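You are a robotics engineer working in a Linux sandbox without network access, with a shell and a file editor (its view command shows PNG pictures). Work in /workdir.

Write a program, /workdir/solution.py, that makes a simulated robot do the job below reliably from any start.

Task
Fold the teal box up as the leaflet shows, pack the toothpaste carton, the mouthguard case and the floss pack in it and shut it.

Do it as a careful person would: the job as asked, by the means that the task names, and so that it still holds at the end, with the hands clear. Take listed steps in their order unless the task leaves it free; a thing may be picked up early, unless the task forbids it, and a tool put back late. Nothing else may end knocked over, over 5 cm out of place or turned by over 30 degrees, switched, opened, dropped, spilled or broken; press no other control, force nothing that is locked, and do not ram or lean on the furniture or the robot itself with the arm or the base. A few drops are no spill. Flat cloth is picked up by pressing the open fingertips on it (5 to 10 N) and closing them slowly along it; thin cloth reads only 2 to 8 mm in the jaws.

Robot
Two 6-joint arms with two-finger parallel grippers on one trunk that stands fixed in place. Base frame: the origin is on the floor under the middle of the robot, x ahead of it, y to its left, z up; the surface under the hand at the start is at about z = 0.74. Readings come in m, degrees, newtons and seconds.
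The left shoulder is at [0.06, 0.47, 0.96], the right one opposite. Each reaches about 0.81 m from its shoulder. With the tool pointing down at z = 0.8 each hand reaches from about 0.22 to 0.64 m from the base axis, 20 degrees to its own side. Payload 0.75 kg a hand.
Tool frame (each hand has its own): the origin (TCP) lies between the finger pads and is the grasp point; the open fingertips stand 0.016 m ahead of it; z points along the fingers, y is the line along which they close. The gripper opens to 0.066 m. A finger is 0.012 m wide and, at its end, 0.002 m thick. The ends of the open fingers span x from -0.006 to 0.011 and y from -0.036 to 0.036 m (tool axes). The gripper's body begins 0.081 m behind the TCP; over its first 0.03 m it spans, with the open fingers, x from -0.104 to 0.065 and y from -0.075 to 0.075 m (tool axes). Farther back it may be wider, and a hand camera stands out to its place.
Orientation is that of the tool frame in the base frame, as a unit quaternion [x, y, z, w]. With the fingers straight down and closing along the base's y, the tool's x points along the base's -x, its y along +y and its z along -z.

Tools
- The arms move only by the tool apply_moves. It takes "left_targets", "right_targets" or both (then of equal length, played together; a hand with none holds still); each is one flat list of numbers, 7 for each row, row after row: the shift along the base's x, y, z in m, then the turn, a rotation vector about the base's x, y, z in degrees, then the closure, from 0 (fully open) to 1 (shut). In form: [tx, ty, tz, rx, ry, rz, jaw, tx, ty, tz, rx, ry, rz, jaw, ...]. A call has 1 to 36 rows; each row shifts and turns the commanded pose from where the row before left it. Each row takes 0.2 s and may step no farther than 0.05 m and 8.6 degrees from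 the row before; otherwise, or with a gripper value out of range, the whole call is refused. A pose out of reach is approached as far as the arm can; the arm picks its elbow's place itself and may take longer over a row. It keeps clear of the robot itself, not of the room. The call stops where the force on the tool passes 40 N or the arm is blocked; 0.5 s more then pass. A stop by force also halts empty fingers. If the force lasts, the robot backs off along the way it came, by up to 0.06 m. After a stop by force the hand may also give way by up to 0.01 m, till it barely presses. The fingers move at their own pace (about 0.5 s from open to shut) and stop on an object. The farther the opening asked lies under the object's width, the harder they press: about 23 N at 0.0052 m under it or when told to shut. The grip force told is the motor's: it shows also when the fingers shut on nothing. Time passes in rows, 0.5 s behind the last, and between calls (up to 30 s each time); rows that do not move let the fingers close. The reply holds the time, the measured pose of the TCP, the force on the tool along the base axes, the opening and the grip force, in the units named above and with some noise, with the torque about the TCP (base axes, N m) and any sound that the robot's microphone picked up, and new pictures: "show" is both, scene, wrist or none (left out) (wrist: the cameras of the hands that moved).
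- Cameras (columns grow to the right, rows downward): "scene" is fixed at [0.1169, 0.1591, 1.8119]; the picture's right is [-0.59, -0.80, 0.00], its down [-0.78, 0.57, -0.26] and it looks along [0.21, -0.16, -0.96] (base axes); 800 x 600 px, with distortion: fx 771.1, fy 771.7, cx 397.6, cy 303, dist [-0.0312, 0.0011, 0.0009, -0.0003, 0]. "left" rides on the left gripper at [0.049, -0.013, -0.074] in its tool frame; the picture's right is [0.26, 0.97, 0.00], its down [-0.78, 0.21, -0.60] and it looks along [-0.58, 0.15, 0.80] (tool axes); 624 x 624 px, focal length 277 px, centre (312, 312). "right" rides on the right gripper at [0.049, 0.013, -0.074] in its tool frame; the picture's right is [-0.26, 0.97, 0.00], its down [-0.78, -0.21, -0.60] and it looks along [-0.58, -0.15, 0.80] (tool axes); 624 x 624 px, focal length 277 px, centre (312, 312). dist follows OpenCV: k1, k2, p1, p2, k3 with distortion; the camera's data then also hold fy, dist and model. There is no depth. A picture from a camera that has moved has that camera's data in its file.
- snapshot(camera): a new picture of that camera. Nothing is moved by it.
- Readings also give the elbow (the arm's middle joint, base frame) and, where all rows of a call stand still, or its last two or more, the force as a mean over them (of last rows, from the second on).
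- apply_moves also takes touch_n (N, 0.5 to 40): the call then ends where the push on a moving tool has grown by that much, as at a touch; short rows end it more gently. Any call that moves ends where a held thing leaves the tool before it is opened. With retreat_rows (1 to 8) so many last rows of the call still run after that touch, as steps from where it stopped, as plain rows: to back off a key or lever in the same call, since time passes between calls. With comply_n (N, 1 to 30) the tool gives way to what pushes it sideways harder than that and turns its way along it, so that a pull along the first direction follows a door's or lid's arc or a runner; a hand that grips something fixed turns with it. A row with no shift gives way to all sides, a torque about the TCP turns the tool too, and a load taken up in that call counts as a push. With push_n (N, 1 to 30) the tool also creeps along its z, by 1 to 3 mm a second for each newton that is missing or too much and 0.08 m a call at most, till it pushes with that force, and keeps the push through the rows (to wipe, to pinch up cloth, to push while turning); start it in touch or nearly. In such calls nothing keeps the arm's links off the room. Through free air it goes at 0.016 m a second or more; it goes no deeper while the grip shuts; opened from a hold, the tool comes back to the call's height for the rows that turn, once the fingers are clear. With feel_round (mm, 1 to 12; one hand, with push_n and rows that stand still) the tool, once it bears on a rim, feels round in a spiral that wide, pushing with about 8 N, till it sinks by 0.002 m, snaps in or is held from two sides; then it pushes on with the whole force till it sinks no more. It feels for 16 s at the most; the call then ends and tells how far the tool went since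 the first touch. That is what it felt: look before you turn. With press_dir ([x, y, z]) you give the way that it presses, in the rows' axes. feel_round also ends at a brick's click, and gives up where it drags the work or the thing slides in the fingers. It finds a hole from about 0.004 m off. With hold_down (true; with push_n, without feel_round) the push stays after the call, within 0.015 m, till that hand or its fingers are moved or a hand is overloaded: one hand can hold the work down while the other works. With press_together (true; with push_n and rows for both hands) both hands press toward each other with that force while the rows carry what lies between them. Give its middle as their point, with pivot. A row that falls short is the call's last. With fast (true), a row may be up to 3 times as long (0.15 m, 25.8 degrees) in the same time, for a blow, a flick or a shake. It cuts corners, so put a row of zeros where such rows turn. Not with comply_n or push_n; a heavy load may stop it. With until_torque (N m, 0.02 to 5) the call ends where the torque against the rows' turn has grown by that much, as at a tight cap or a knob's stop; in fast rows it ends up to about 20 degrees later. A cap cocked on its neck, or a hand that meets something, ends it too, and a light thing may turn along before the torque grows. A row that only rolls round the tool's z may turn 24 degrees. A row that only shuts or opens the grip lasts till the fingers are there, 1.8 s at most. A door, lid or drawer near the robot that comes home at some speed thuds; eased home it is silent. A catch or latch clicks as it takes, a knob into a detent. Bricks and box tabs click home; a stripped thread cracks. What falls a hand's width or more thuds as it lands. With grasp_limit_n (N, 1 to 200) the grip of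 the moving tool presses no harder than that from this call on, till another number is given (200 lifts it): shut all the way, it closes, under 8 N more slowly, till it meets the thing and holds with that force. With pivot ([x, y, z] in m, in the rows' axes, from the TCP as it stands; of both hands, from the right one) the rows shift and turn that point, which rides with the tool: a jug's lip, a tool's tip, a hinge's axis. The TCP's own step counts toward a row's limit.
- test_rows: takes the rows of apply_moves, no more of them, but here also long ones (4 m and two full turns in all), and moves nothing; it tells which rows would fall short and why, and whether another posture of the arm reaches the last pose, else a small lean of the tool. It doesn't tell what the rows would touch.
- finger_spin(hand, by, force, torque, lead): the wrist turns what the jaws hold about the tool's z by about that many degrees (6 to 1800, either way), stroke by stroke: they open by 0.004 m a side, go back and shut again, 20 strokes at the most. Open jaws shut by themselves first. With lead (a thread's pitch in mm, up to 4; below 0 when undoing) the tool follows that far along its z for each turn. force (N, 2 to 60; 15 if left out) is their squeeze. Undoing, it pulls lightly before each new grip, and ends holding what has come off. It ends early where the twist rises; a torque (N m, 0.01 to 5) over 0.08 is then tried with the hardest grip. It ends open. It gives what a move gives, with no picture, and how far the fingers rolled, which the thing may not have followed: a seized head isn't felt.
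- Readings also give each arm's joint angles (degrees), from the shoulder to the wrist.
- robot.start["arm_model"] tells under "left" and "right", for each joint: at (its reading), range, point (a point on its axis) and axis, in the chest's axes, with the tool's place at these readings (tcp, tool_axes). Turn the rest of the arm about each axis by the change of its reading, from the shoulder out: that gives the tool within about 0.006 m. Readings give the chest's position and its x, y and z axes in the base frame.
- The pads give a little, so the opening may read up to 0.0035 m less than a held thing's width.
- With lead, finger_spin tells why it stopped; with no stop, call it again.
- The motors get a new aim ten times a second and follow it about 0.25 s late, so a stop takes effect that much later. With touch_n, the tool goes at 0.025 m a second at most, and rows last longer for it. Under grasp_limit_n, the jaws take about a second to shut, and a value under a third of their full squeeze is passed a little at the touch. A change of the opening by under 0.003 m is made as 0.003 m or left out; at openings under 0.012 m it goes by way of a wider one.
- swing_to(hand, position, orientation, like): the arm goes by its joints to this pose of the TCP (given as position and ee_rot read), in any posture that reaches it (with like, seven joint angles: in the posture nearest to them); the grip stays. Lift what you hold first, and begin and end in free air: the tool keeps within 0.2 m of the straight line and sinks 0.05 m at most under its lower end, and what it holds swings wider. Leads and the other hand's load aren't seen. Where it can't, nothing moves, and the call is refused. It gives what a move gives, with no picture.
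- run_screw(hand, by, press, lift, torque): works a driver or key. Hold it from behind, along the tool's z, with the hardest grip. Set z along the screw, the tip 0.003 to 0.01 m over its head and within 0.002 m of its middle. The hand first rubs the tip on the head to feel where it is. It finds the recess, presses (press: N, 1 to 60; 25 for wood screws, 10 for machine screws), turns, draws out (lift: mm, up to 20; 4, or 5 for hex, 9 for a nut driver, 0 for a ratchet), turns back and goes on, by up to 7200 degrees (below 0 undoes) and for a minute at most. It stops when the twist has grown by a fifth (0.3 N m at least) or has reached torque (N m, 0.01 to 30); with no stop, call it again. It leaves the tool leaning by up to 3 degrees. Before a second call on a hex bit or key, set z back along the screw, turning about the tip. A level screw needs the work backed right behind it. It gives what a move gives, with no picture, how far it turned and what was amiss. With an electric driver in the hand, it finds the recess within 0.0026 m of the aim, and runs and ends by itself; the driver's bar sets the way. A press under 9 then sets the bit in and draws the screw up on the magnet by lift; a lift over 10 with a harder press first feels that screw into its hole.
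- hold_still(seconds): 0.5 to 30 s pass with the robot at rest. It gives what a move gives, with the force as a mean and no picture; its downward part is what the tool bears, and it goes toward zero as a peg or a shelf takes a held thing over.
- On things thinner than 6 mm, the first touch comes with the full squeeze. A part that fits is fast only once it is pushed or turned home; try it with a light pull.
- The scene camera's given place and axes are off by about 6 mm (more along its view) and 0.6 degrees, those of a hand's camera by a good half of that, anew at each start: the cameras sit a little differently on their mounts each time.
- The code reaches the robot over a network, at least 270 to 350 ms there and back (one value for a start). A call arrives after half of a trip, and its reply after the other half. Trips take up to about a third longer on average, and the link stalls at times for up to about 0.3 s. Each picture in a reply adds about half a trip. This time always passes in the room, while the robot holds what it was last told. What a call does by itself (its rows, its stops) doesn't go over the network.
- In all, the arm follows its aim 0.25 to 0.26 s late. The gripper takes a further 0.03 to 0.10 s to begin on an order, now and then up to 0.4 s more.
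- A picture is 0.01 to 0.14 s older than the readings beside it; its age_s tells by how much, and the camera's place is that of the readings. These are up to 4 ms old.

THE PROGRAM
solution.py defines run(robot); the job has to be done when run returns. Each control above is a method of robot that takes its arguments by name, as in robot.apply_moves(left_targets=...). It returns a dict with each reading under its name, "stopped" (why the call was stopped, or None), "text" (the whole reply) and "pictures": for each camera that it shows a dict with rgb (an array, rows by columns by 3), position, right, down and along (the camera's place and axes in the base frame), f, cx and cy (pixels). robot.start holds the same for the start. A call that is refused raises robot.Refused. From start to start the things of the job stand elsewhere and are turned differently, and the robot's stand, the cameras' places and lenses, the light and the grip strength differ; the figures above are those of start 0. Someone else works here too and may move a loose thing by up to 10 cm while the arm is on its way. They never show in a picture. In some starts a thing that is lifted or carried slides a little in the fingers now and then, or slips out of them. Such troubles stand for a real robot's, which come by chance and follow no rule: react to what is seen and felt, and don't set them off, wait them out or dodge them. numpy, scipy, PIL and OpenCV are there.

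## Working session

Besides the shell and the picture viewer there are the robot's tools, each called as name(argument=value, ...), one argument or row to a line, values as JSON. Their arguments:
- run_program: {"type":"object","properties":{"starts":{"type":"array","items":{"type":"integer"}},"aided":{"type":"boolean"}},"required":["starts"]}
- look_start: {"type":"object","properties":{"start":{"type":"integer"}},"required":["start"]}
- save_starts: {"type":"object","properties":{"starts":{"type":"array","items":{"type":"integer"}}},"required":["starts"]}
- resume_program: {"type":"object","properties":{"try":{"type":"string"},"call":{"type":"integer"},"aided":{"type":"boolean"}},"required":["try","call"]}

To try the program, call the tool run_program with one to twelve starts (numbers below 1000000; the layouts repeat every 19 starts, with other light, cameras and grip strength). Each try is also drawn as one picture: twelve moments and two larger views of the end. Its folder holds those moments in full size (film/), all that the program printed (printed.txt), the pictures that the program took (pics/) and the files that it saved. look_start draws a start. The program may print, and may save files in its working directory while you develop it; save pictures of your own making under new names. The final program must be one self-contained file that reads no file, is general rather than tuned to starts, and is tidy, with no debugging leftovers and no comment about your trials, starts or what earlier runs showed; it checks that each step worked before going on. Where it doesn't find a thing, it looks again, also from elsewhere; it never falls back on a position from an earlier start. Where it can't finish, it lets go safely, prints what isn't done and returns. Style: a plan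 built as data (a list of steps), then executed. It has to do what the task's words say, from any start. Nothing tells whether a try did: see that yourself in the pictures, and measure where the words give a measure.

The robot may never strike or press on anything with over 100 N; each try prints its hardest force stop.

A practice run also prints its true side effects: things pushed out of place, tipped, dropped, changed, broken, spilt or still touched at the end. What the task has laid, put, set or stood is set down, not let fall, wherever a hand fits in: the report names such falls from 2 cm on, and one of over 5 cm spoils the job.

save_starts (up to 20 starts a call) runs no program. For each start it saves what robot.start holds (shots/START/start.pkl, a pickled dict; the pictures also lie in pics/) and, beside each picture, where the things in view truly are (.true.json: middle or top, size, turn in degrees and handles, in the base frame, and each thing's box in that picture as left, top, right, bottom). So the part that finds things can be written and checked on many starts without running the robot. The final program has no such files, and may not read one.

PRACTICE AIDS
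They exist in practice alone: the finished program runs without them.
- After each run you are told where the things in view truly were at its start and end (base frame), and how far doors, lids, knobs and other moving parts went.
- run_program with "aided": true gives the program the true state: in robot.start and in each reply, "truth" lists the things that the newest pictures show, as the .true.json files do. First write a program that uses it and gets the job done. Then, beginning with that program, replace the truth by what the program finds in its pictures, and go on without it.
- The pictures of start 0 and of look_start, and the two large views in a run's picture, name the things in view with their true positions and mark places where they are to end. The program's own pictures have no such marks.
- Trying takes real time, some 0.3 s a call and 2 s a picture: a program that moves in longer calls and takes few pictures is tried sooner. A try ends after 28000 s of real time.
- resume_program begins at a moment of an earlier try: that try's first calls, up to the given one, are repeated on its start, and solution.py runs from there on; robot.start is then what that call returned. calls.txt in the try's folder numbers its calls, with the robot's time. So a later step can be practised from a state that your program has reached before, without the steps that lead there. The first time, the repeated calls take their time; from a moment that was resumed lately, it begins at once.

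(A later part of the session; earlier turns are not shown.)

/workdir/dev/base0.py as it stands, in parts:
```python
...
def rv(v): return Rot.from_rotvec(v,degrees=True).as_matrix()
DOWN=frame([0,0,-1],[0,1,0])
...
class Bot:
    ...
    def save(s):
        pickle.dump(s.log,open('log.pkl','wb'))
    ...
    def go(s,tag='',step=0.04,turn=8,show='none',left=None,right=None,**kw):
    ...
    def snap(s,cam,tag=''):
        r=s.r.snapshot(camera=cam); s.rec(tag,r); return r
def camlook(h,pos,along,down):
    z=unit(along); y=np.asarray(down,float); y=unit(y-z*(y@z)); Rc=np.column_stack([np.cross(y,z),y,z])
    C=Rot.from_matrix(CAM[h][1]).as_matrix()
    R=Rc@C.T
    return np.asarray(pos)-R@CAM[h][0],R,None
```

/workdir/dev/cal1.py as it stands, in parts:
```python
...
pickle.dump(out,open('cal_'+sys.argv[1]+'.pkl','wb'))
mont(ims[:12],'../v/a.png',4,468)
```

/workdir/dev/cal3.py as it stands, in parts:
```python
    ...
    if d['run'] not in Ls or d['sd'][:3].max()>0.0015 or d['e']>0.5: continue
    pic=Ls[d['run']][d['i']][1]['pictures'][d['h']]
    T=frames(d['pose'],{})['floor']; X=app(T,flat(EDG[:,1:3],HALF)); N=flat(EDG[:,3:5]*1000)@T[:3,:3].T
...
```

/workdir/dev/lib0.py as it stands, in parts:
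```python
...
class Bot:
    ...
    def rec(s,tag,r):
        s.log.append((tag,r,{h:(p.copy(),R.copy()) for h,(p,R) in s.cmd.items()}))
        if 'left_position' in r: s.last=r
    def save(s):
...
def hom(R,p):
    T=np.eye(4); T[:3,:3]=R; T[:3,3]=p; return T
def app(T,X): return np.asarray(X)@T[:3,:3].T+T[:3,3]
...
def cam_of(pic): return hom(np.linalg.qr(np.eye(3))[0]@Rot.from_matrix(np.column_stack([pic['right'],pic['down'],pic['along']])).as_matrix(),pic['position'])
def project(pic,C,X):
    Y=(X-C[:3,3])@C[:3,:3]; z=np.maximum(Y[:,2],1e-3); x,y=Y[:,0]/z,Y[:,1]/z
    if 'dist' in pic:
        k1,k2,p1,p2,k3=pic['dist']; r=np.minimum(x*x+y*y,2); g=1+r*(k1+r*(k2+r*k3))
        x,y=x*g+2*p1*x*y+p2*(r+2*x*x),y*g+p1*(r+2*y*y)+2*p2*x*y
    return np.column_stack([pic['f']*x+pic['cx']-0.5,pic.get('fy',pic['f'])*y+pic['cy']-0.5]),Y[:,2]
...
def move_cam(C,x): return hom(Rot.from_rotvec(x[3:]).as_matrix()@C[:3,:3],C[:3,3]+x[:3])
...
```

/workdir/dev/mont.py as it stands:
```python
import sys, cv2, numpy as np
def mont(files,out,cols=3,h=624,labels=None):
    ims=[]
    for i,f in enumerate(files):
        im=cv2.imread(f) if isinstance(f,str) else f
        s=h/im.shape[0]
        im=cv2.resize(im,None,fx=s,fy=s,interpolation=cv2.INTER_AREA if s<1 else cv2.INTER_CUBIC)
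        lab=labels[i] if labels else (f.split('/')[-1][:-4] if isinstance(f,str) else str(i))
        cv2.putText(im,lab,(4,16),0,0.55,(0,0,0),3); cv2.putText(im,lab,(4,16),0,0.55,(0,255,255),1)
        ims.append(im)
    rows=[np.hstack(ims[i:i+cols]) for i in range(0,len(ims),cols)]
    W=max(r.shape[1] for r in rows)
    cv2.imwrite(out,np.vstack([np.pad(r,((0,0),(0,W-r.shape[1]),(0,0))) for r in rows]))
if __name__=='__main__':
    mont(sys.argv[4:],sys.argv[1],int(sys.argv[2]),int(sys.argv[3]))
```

```bash
cd /workdir/dev; cat > p4.py <<'EOF'
def run(robot):
    b=Bot(robot)
    try:
        b.go('go',left=[([0.36,0.1,0.86],rv([0,25,0])@DOWN,None)],right=[([0.36,-0.3,0.86],rv([0,25,0])@DOWN,None)],show='wrist')
        for j in(0.25,0.5,0.75,1,0):
            b.go('jaw',left=[(*b.cmd['left'],j)]*6,right=[(*b.cmd['right'],j)]*6,show='wrist')
        b.go('up',left=[([0.36,0.2,0.95],DOWN,None)],right=[([0.36,-0.2,0.95],DOWN,None)])
        tgt=np.array([0.38,-0.03,0.9])
        for back,z in((0.135,0.0),):
          pose=camlook('left',tgt+[0,back+0.02,0.035+z],[0,-1,-0.15],[0,0,1])
          b.go('see',left=[([0.38,0.2,0.95],rv([0,0,-90])@DOWN,None),pose],right=[(tgt-[0,0.05,0],DOWN,1),(tgt,DOWN,1)],show='wrist')
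          for yaw,j in((30,1),(60,1),(90,1),(90,0),(0,0),(-45,1)):
            b.go('see',right=[(tgt,rv([0,0,yaw])@DOWN,j)]+[(tgt,rv([0,0,yaw])@DOWN,j)]*5)
            b.snap('left')
    finally:
        b.save()
EOF
cat base0.py kin.py p4.py > ../solution.py
```

```text
(no output)
```

run_program(
  starts=[1],
)

```text
start 1: the program ran to its end; ended at 43 s after 20 calls; force stops 0; side effects: none; picture: runs/005_start1/film.png
truly, at the start (base frame, m): teal box middle [0.346, 0.132, 0.741], turned -2.0 degrees; toothpaste carton middle [0.464, -0.172, 0.753], turned -1.0 degrees; teal box inside top [0.346, 0.134, 0.743], turned -2.0 degrees; mouthguard case middle [0.338, -0.139, 0.752], turned -31.0 degrees; floss pack middle [0.526, -0.018, 0.75], turned 177.0 degrees; teal box back wall middle [0.35, 0.235, 0.741], turned to -0.0 degrees (shut 90.0, open 0.0); teal box inner wall middle [0.341, -0.031, 0.741], turned to -0.0 degrees (shut 90.0, open 0.0); teal box wall top middle [0.342, -0.001, 0.741], turned to -0.0 degrees (shut 90.0, open 0.0); teal box right back ear middle [0.463, 0.23, 0.741], turned to 0.0 degrees (shut 90.0, open 0.0); teal box right side middle [0.459, 0.128, 0.741], turned to -0.0 degrees (shut 90.0, open 0.0); teal box front wall middle [0.343, 0.029, 0.741], turned to -0.0 degrees (shut 90.0, open 0.0); teal box lid middle [0.353, 0.333, 0.741], turned to 0.0 degrees (shut 90.0, open 0.0); teal box left back ear middle [0.237, 0.238, 0.741], turned to 0.0 degrees (shut 90.0, open 0.0); teal box left side middle [0.233, 0.136, 0.741], turned to -0.0 degrees (shut 90.0, open 0.0); teal box right lid wing middle [0.456, 0.333, 0.741], turned to 0.0 degrees (shut 90.0, open 0.0); teal box left front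 ear middle [0.23, 0.033, 0.741], turned to -0.0 degrees (shut 90.0, open 0.0)
truly, at the end (base frame, m): teal box middle [0.346, 0.132, 0.741], turned -2.0 degrees; toothpaste carton middle [0.464, -0.172, 0.753], turned -1.0 degrees; teal box inside top [0.346, 0.134, 0.743], turned -2.0 degrees; mouthguard case middle [0.338, -0.139, 0.752], turned -31.0 degrees; floss pack middle [0.526, -0.018, 0.75], turned 177.0 degrees; teal box inner wall middle [0.341, -0.031, 0.741], turned to -0.0 degrees (shut 90.0, open 0.0); teal box wall top middle [0.342, -0.001, 0.741], turned to -0.0 degrees (shut 90.0, open 0.0); teal box front wall middle [0.343, 0.029, 0.741], turned to -0.0 degrees (shut 90.0, open 0.0); teal box right front ear middle [0.456, 0.025, 0.741], turned to -0.0 degrees (shut 90.0, open 0.0); teal box right side middle [0.459, 0.128, 0.741], turned to -0.0 degrees (shut 90.0, open 0.0); teal box left front ear middle [0.23, 0.033, 0.741], turned to -0.0 degrees (shut 90.0, open 0.0); teal box left side middle [0.233, 0.136, 0.741], turned to -0.0 degrees (shut 90.0, open 0.0); teal box back wall middle [0.35, 0.235, 0.741], turned to -0.0 degrees (shut 90.0, open 0.0); teal box right back ear middle [0.463, 0.23, 0.741], turned to 0.0 degrees (shut 90.0, open 0.0); teal box left back ear middle [0.237, 0.238, 0.741], turned to 0.0 degrees (shut 90.0, open 0.0); leaflet middle [0.68, 0.093, 0.873], turned -92.0 degrees
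truly, parts that move: teal box back wall turns from 90 (shut) to 0 (open) degrees: -0 at the start, -0 to -0 on the way, -0 at the end; teal box inner wall turns from 90 (shut) to 0 (open) degrees: -0 at the start, -0 to -0 on the way, -0 at the end; teal box wall top turns from 90 (shut) to 0 (open) degrees: -0 at the start, -0 to -0 on the way, -0 at the end; teal box right back ear turns from 90 (shut) to 0 (open) degrees: 0 at the start, 0 to 0 on the way, 0 at the end; teal box right side turns from 90 (shut) to 0 (open) degrees: -0 at the start, -0 to -0 on the way, -0 at the end; teal box front wall turns from 90 (shut) to 0 (open) degrees: -0 at the start, -0 to -0 on the way, -0 at the end; teal box lid turns from 90 (shut) to 0 (open) degrees: 0 at the start, 0 to 0 on the way, 0 at the end; teal box left back ear turns from 90 (shut) to 0 (open) degrees: 0 at the start, 0 to 0 on the way, 0 at the end
012  0.8669] err=[-0.8 -1.2  6.9] rot=[ 0.7 -0.5 -0.1] F=[-1.0, -0.2, 2.3] w=0.0169 q=[23.5, 22.0, 0.0, 101.9, 10.4, 78.8, 19.5]
jaw            left  t=12.5 p=[0.3595 0.1019 0.8624] err=[-0.5  1.9  2.4] rot=[-0.2 -0.7  0.3] F=[-3.1, 3.1, 1.4] w=0.0 q=[43.9, 42.3, 0.0, 66.6, 16.8, 89.0, 41.1]
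jaw            right t=12.5 p=[ 0.3589 -0.3007  0.8667] err=[-1.1 -0.7  6.7] rot=[ 0.9 -0.4 -0.1] F=[-4.6, -1.6, 2.4] w=0.0 q=[23.5, 22.1, 0.0, 101.9, 10.6, 78.8, 19.3]
jaw            left  t=15.3 p=[0.3593 0.1019 0.8621] err=[-0.7  1.9  2.1] rot=[-0.2 -0.6  0.3] F=[-3.0, 4.1, 2.1] w=0.0658 q=[43.9, 42.3, 0.0, 66.6, 16.8, 89.0, 41.1]
jaw            right t=15.3 p=[ 0.3588 -0.3011  0.8664] err=[-1.2 -1.1  6.4] rot=[ 0.6 -0.4 -0.5] F=[-2.5, -0.5, 1.5] w=0.066 q=[23.5, 22.1, 0.0, 101.9, 10.5, 78.8, 19.7]
up             left  t=17.4 p=[0.3594 0.1991 0.9424] err=[-0.6 -0.9 -7.6] rot=[ 0.6  1.1 -0.2] F=[12.1, -11.9, -0.4] w=0.0658 q=[42.0, 12.8, 0.0, 96.1, 0.3, 72.4, 41.7]
up             right t=17.4 p=[ 0.3547 -0.2039  0.9392] err=[ -5.3  -3.9 -10.8] rot=[-1.   1.8 -0.2] F=[-0.1, 0.3, -6.7] w=0.066 q=[41.8, 12.3, 0.0, 97.6, 0.5, 72.2, 41.9]
see            left  t=21.9 p=[0.3793 0.0413 0.921 ] err=[-0.8083  4.4012  2.8574] rot=[ 0.2  0.8 -1.1] F=[1.1, 0.5, 4.7] w=0.0658 q=[41.7, 23.2, 0.0, 96.5, 53.6, 41.8, -99.6]
see            right t=21.9 p=[ 0.3798 -0.0322  0.9015] err=[-0.2 -2.2  1.5] rot=[ 0.2 -0.1  0.1] F=[-11.5, -16.9, -2.6] w=0.0 q=[53.8, 41.8, 0.0, 56.3, 0.1, 81.7, 53.7]
see            right t=24.9 p=[ 0.3792 -0.0311  0.9012] err=[-0.8 -1.1  1.2] rot=[0.6 0.4 0.1] F=[-4.3, -8.1, 1.0] w=0.0 q=[53.7, 41.9, 0.0, 56.3, 0.7, 81.6, 23.5]
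see            right t=28.1 p=[ 0.3829 -0.0361  0.9009] err=[ 2.9 -6.1  0.9] rot=[ 0.3  0.8 -2.1] F=[-13.0, -22.2, -3.0] w=0.0 q=[53.0, 42.0, 0.0, 56.1, 0.9, 82.2, -5.1]
see            right t=31.4 p=[ 0.3927 -0.0428  0.9014] err=[ 12.7 -12.8   1.4] rot=[-0.4  1.2 -4.2] F=[6.3, -4.1, 2.8] w=0.0 q=[51.8, 42.8, 0.0, 54.5, 0.8, 83.7, -34.2]
see            right t=34.4 p=[ 0.3924 -0.0429  0.9013] err=[ 12.4 -12.9   1.3] rot=[-0.4  1.4 -3.8] F=[2.2, -8.4, 2.3] w=0.066 q=[51.8, 42.9, 0.0, 54.5, 0.8, 83.9, -34.5]
see            right t=39.1 p=[ 0.3793 -0.0322  0.8916] err=[-0.7 -2.2 -8.4] rot=[-0.5  0.3 -0.2] F=[5.8, 6.5, -0.2] w=0.066 q=[53.9, 42.9, 0.0, 56.3, 0.0, 81.4, 54.0]
see            right t=42.8 p=[ 0.3763 -0.0326  0.8926] err=[-3.7 -2.6 -7.4] rot=[-1.4 -0.   0.4] F=[-9.1, -9.6, -4.0] w=0.0 q=[54.4, 42.8, 0.0, 56.2, -0.8, 82.1, 99.0]
```

```bash
cd /workdir; P=runs/005_start1/pics; ls $P | grep png | tr '\n' ' '; python3 dev/mont.py v/a.png 3 624 $(ls $P/*left.png | sed -n '8,20p' | sed -n '1p;2p;4,7p'); python3 dev/mont.py v/b.png 3 624 $(ls $P/*left.png | sed -n '2,7p')
```

```text
000_left.png 000_right.png 000_scene.png 001_left.png 001_right.png 002_left.png 002_right.png 003_left.png 003_right.png 005_left.png 005_right.png 006_left.png 006_right.png 008_left.png 008_right.png 010_left.png 010_right.png 013_left.png 016_left.png 018_left.png 021_left.png 023_left.png 026_left.png 
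```

View /workdir/v/a.png

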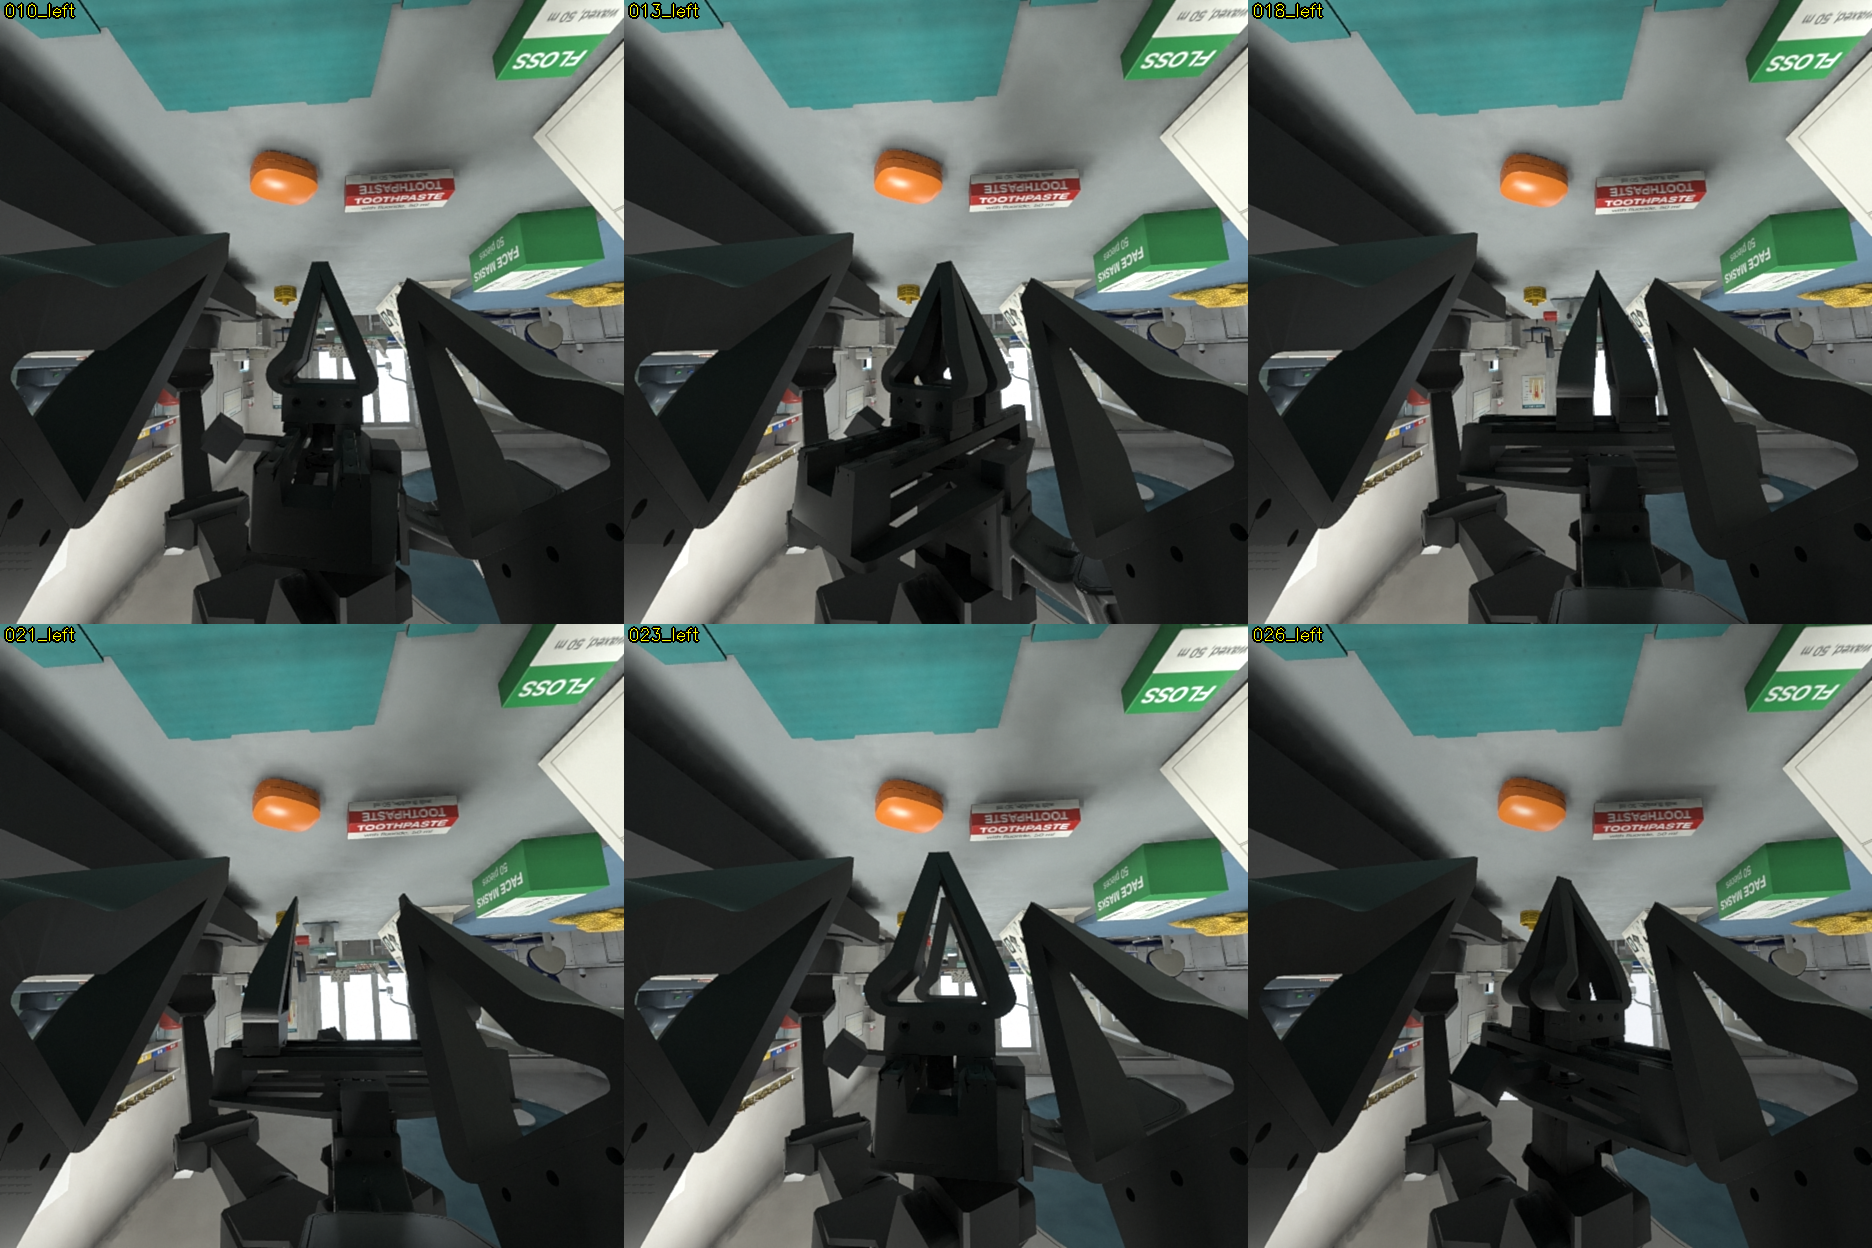

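View /workdir/v/b.png

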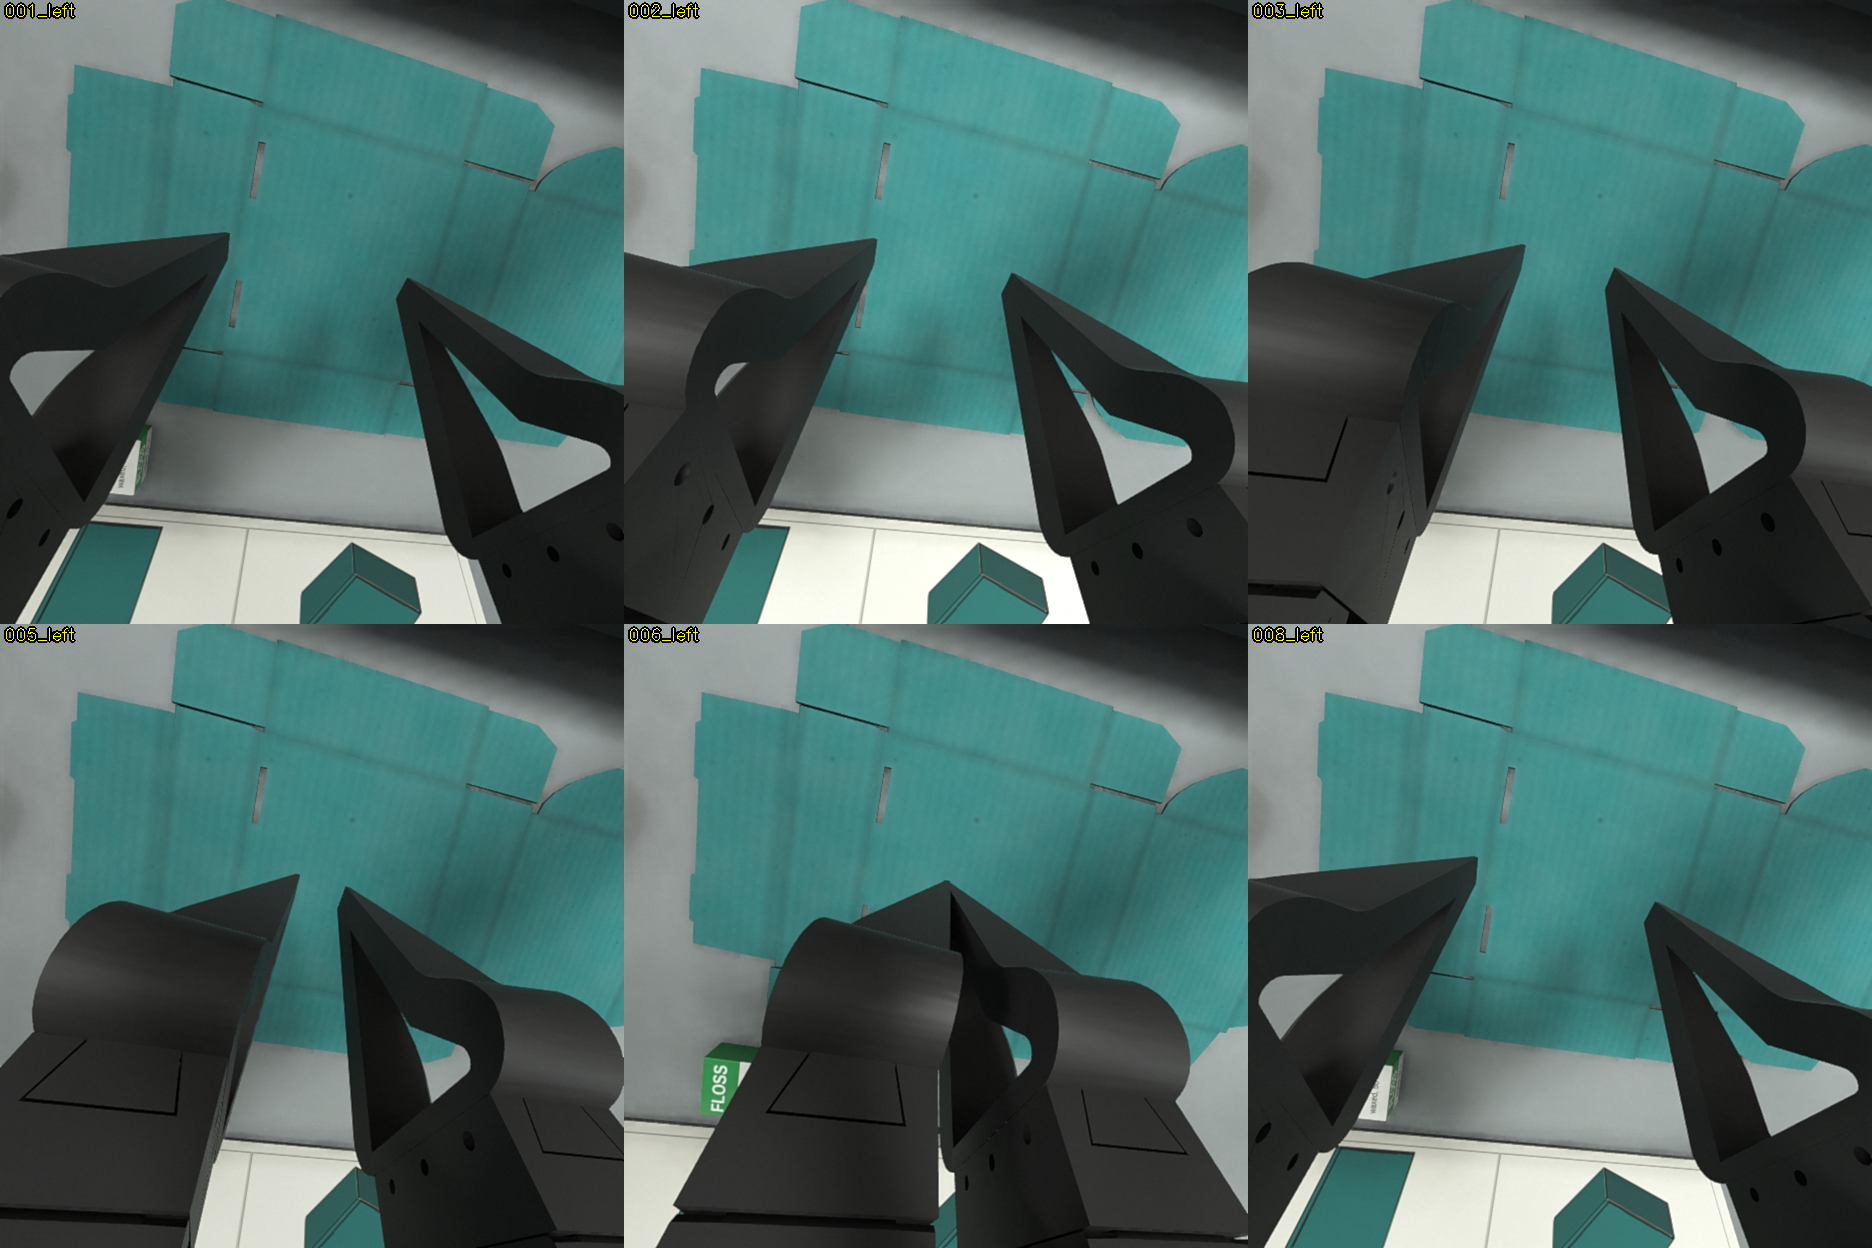

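```bash
cd /workdir/dev; cat > fing.py <<'EOF'
from lib0 import *
L=pickle.load(open('../runs/005_start1/log.pkl','rb'))
last=None; outs=[]
for i,(tag,r,cmd) in enumerate(L):
    if 'left_position' in r: last=r
    if i<8 or 'left' not in (r.get('pictures') or {}): continue
    pic=r['pictures']['left']; C=cam_of(pic)
    Tt=hom(Rot.from_quat(last['right_ee_rot']).as_matrix(),last['right_position'])
    print(i,last['right_grip_width'],app(np.linalg.inv(Tt),C[:3,3]))
    if i not in(8,14,16): continue
    a,z=np.meshgrid(np.arange(-100,100,1/3),np.arange(-200,30,1/3))
    X=np.stack([a,0*a,z],-1) if i==8 else np.stack([0*a,a,z],-1)
    u=project(pic,C,app(Tt,X.reshape(-1,3)/1000))[0].reshape(*a.shape,2).astype('f4')
    im=(255*(pic['rgb'][...,::-1]/255)**0.5).astype('u1')
    o=cv2.remap(im,u[...,0],u[...,1],cv2.INTER_CUBIC)
    for v in range(-100,100,20): cv2.line(o,((v+100)*3,0),((v+100)*3,690),(0,0,255),1); cv2.putText(o,str(v),((v+100)*3+2,12),0,0.4,(0,255,255))
    for v in range(-200,30,20): cv2.line(o,(0,(v+200)*3),(600,(v+200)*3),(0,0,255),1); cv2.putText(o,str(v),(2,(v+200)*3-2),0,0.4,(0,255,255))
    outs.append(o)
cv2.imwrite('../v/a.png',np.hstack(outs))
EOF
python3 fing.py
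```

```text
8 0.0 [-0.0005  0.1618 -0.0363]
10 0.0 [-0.0803  0.1388 -0.0339]
12 0.0 [-0.1379  0.0915 -0.0342]
14 0.0 [-0.1706  0.027  -0.034 ]
16 0.066 [-0.171   0.0257 -0.0335]
18 0.066 [ 0.0014  0.1616 -0.0427]
20 0.0 [ 0.111   0.1165 -0.0445]
```

View /workdir/v/a.png

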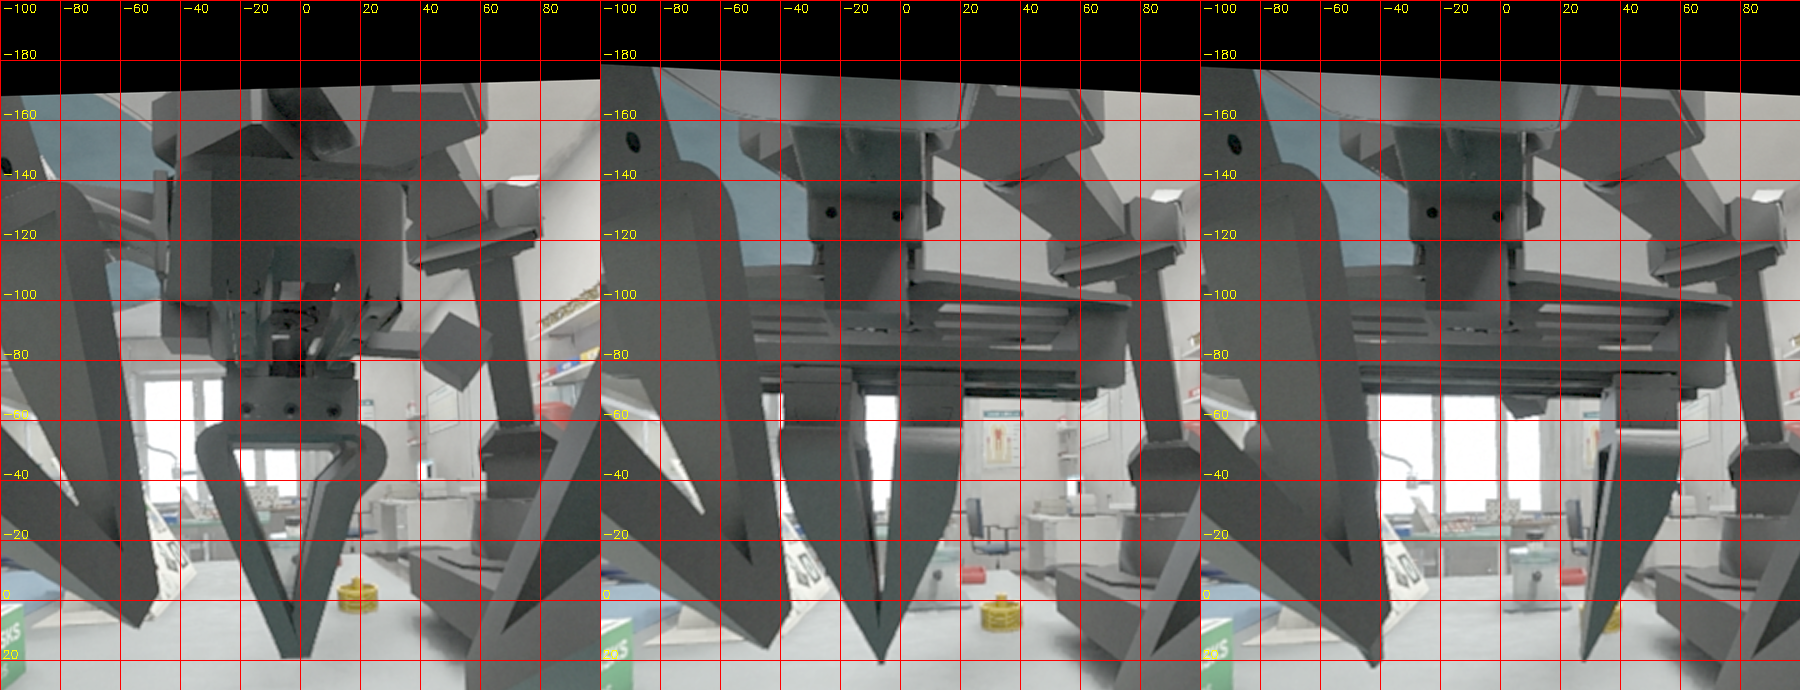

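```bash
cd /workdir/dev; cat > fing2.py <<'EOF'
from lib0 import *
from scipy.optimize import least_squares
from mont import mont
import glob
S=[]
for i in range(19):
    r=pickle.load(open(f'../shots/{i}/start.pkl','rb'))
    for h in('left','right'): S.append(((i,h),r,h))
L=pickle.load(open('../runs/005_start1/log.pkl','rb'))
for i in(1,2,3):
    for h in('left','right'): S.append(((1,h),L[i][1],h))
Ms={h:[] for h in('left','right')}
for k,r,h in S:
    Tt=hom(Rot.from_quat(r[h+'_ee_rot']).as_matrix(),r[h+'_position']); Ms[h].append(np.linalg.inv(Tt)@cam_of(r['pictures'][h]))
M={}
for h in Ms:
    A=np.array(Ms[h]); M[h]=hom(Rot.from_matrix(A[:,:3,:3]).mean().as_matrix(),A[:,:3,3].mean(0)); print(h,M[h][:3,3]*1000,A[:,:3,3].std(0)*1000,Rot.from_matrix(M[h][:3,:3]).as_rotvec(degrees=True),Rot.from_matrix(A[:,:3,:3]).as_rotvec(degrees=True).std(0),M[h][:3,:3].T)
def outline(g,w):
    xa,xb,ex,ey,fx,fy,th=g; X=[];Tn=[]
    for s in(1,-1):
        for t in np.arange(2,30,1.5):
            X.append([xa+fx*t,s*(w/2+th+fy*t),16-t]); Tn.append(np.array([fx,s*fy,-1])*s)
            X.append([xb-ex*t,s*(w/2+ey*t),16-t]); Tn.append(-np.array([-ex,s*ey,-1])*s)
        for t in np.linspace(0.15,0.85,10):
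            X.append([xb+(xa-xb)*t,s*w/2,16]); Tn.append(np.array([1,0,0])*s)
    return np.array(X)/1000,np.array(Tn)
def look(pic,C,X,Tn,rng):
    if '_g' not in pic: pic['_g']=cv2.GaussianBlur(pic['rgb'].max(2).astype('f4'),(0,0),0.7)
    u=project(pic,C,X)[0]; t=project(pic,C,X+Tn*1e-4)[0]-u; n=np.column_stack([t[:,1],-t[:,0]]); n/=np.linalg.norm(n,axis=1)[:,None]
    s=np.arange(-rng-3,rng+3.01,0.5); U=u[:,None]+n[:,None]*s[None,:,None]
    f=map_coordinates(pic['_g'],[U[...,1],U[...,0]],order=1)
    g=np.where(f[:,:-12]<70,f[:,8:-4]-f[:,4:-8],0); s=s[6:-6]
    k=np.argmax(g,1); i=np.arange(len(k)); kk=np.clip(k,1,len(s)-2); a,b,c=g[i,kk-1],g[i,kk],g[i,kk+1]
    d=s[k]+0.5*np.clip((a-c)/(2*(a-2*b+c)-1e-6),-0.5,0.5)
    return g[i,k]>15,u+n*d[:,None],n
keys=sorted(set(k for k,r,h in S)); x=np.r_[[8.3,-1.3,0.38,0.08,0.25,0.42,0.7],np.zeros(6*len(keys))]
def cam(x,k):
    v=x[7+6*keys.index(k):][:6]; return move_cam(M[k[1]],np.r_[v[:3]/1000,np.radians(v[3:])])
for rng in(18,10,5,3):
    obs=[look(r['pictures'][h],cam(x,k),*outline(x[:7],r[h+'_grip_width']*1000),rng) for k,r,h in S]
    def f(x):
        out=[]; cache={}
        for (k,r,h),(ok,u,n) in zip(S,obs):
            w=r[h+'_grip_width']*1000
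            if w not in cache: cache[w]=outline(x[:7],w)[0]
            out.append(np.sum((project(r['pictures'][h],cam(x,k),cache[w][ok])[0]-u[ok])*n[ok],1)*0.5)
        return np.concatenate(out+[(x[7:].reshape(-1,6)/[2.5,2.5,2.5,0.3,0.3,0.3]).ravel()*0.3])
    s=least_squares(f,x,loss='soft_l1',f_scale=rng/10,max_nfev=8); x=s.x
    print(rng,x[:7],np.median(np.abs(f(x)))*2,x[7:].reshape(-1,6).mean(0).round(2),x[7:].reshape(-1,6).std(0).round(2))
ims=[]
for k,r,h in S[:4]+S[-6:-2]:
    pic=r['pictures'][h]; im=cv2.resize(pic['rgb'][200:380,150:480,::-1].copy(),None,fx=2.5,fy=2.5)
    for u in project(pic,cam(x,k),outline(x[:7],r[h+'_grip_width']*1000)[0])[0]: cv2.circle(im,tuple(np.int32((u+0.5-[150,200])*2.5)),1,(0,0,255),-1)
    ims.append(im); print(k,x[7+6*keys.index(k):][:6].round(2))
mont(ims,'../v/a.png',2,400)
EOF
time python3 fing2.py
```

```text
left [ 48.8638 -12.7306 -73.6554] [1.296  1.1235 0.1959] [-31.1627 -23.9655  72.4285] [0.0726 0.0817 0.0592] [[ 0.2562  0.9666 -0.0002]
 [-0.7757  0.2055 -0.5967]
 [-0.5767  0.153   0.8025]]
right [ 48.7916  12.657  -74.9942] [1.0287 1.1074 0.2889] [-25.6738 -33.3625 100.8019] [0.1003 0.0781 0.0531] [[-0.2561  0.9667  0.    ]
 [-0.7758 -0.2055 -0.5966]
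 [-0.5767 -0.1528  0.8026]]
18 [ 9.0749 -0.8555  0.3461  0.0898  0.2001  0.4424  1.378 ] 0.3081600561977842 [-0.03 -0.12  0.15 -0.12  0.05 -0.13] [1.72 0.78 2.36 0.51 0.68 0.5 ]
10 [ 8.7047 -0.9458  0.3516  0.0931  0.2065  0.4163  2.5404] 0.09382043292760936 [ 0.03 -0.02  0.19 -0.08 -0.   -0.08] [2.44 1.92 3.48 0.43 0.16 0.32]
5 [ 8.7551 -0.9474  0.3492  0.0929  0.2059  0.4173  2.4191] 0.07700910619905108 [ 0.05  0.05  0.17 -0.05 -0.   -0.06] [2.43 1.81 3.48 0.28 0.16 0.25]
3 [ 8.7232 -0.9603  0.3496  0.0936  0.2069  0.4136  2.5018] 0.06976678000076592 [ 0.05  0.15  0.16 -0.   -0.01 -0.03] [2.42 1.78 3.47 0.15 0.17 0.21]
(0, 'left') [-0.01 -2.05  2.59 -0.25  0.02 -0.21]
(0, 'right') [ 2.92  1.91 -1.12  0.16 -0.02  0.28]
(1, 'left') [ 0.58 -2.38 -1.66 -0.03  0.16 -0.11]
(1, 'right') [ 0.84 -0.44 -6.33 -0.02  0.15  0.22]
(1, 'left') [ 0.58 -2.38 -1.66 -0.03  0.16 -0.11]
(1, 'right') [ 0.84 -0.44 -6.33 -0.02  0.15  0.22]
(1, 'left') [ 0.58 -2.38 -1.66 -0.03  0.16 -0.11]
(1, 'right') [ 0.84 -0.44 -6.33 -0.02  0.15  0.22]
real	0m20.153s
user	0m25.283s
sys	0m0.220s
```

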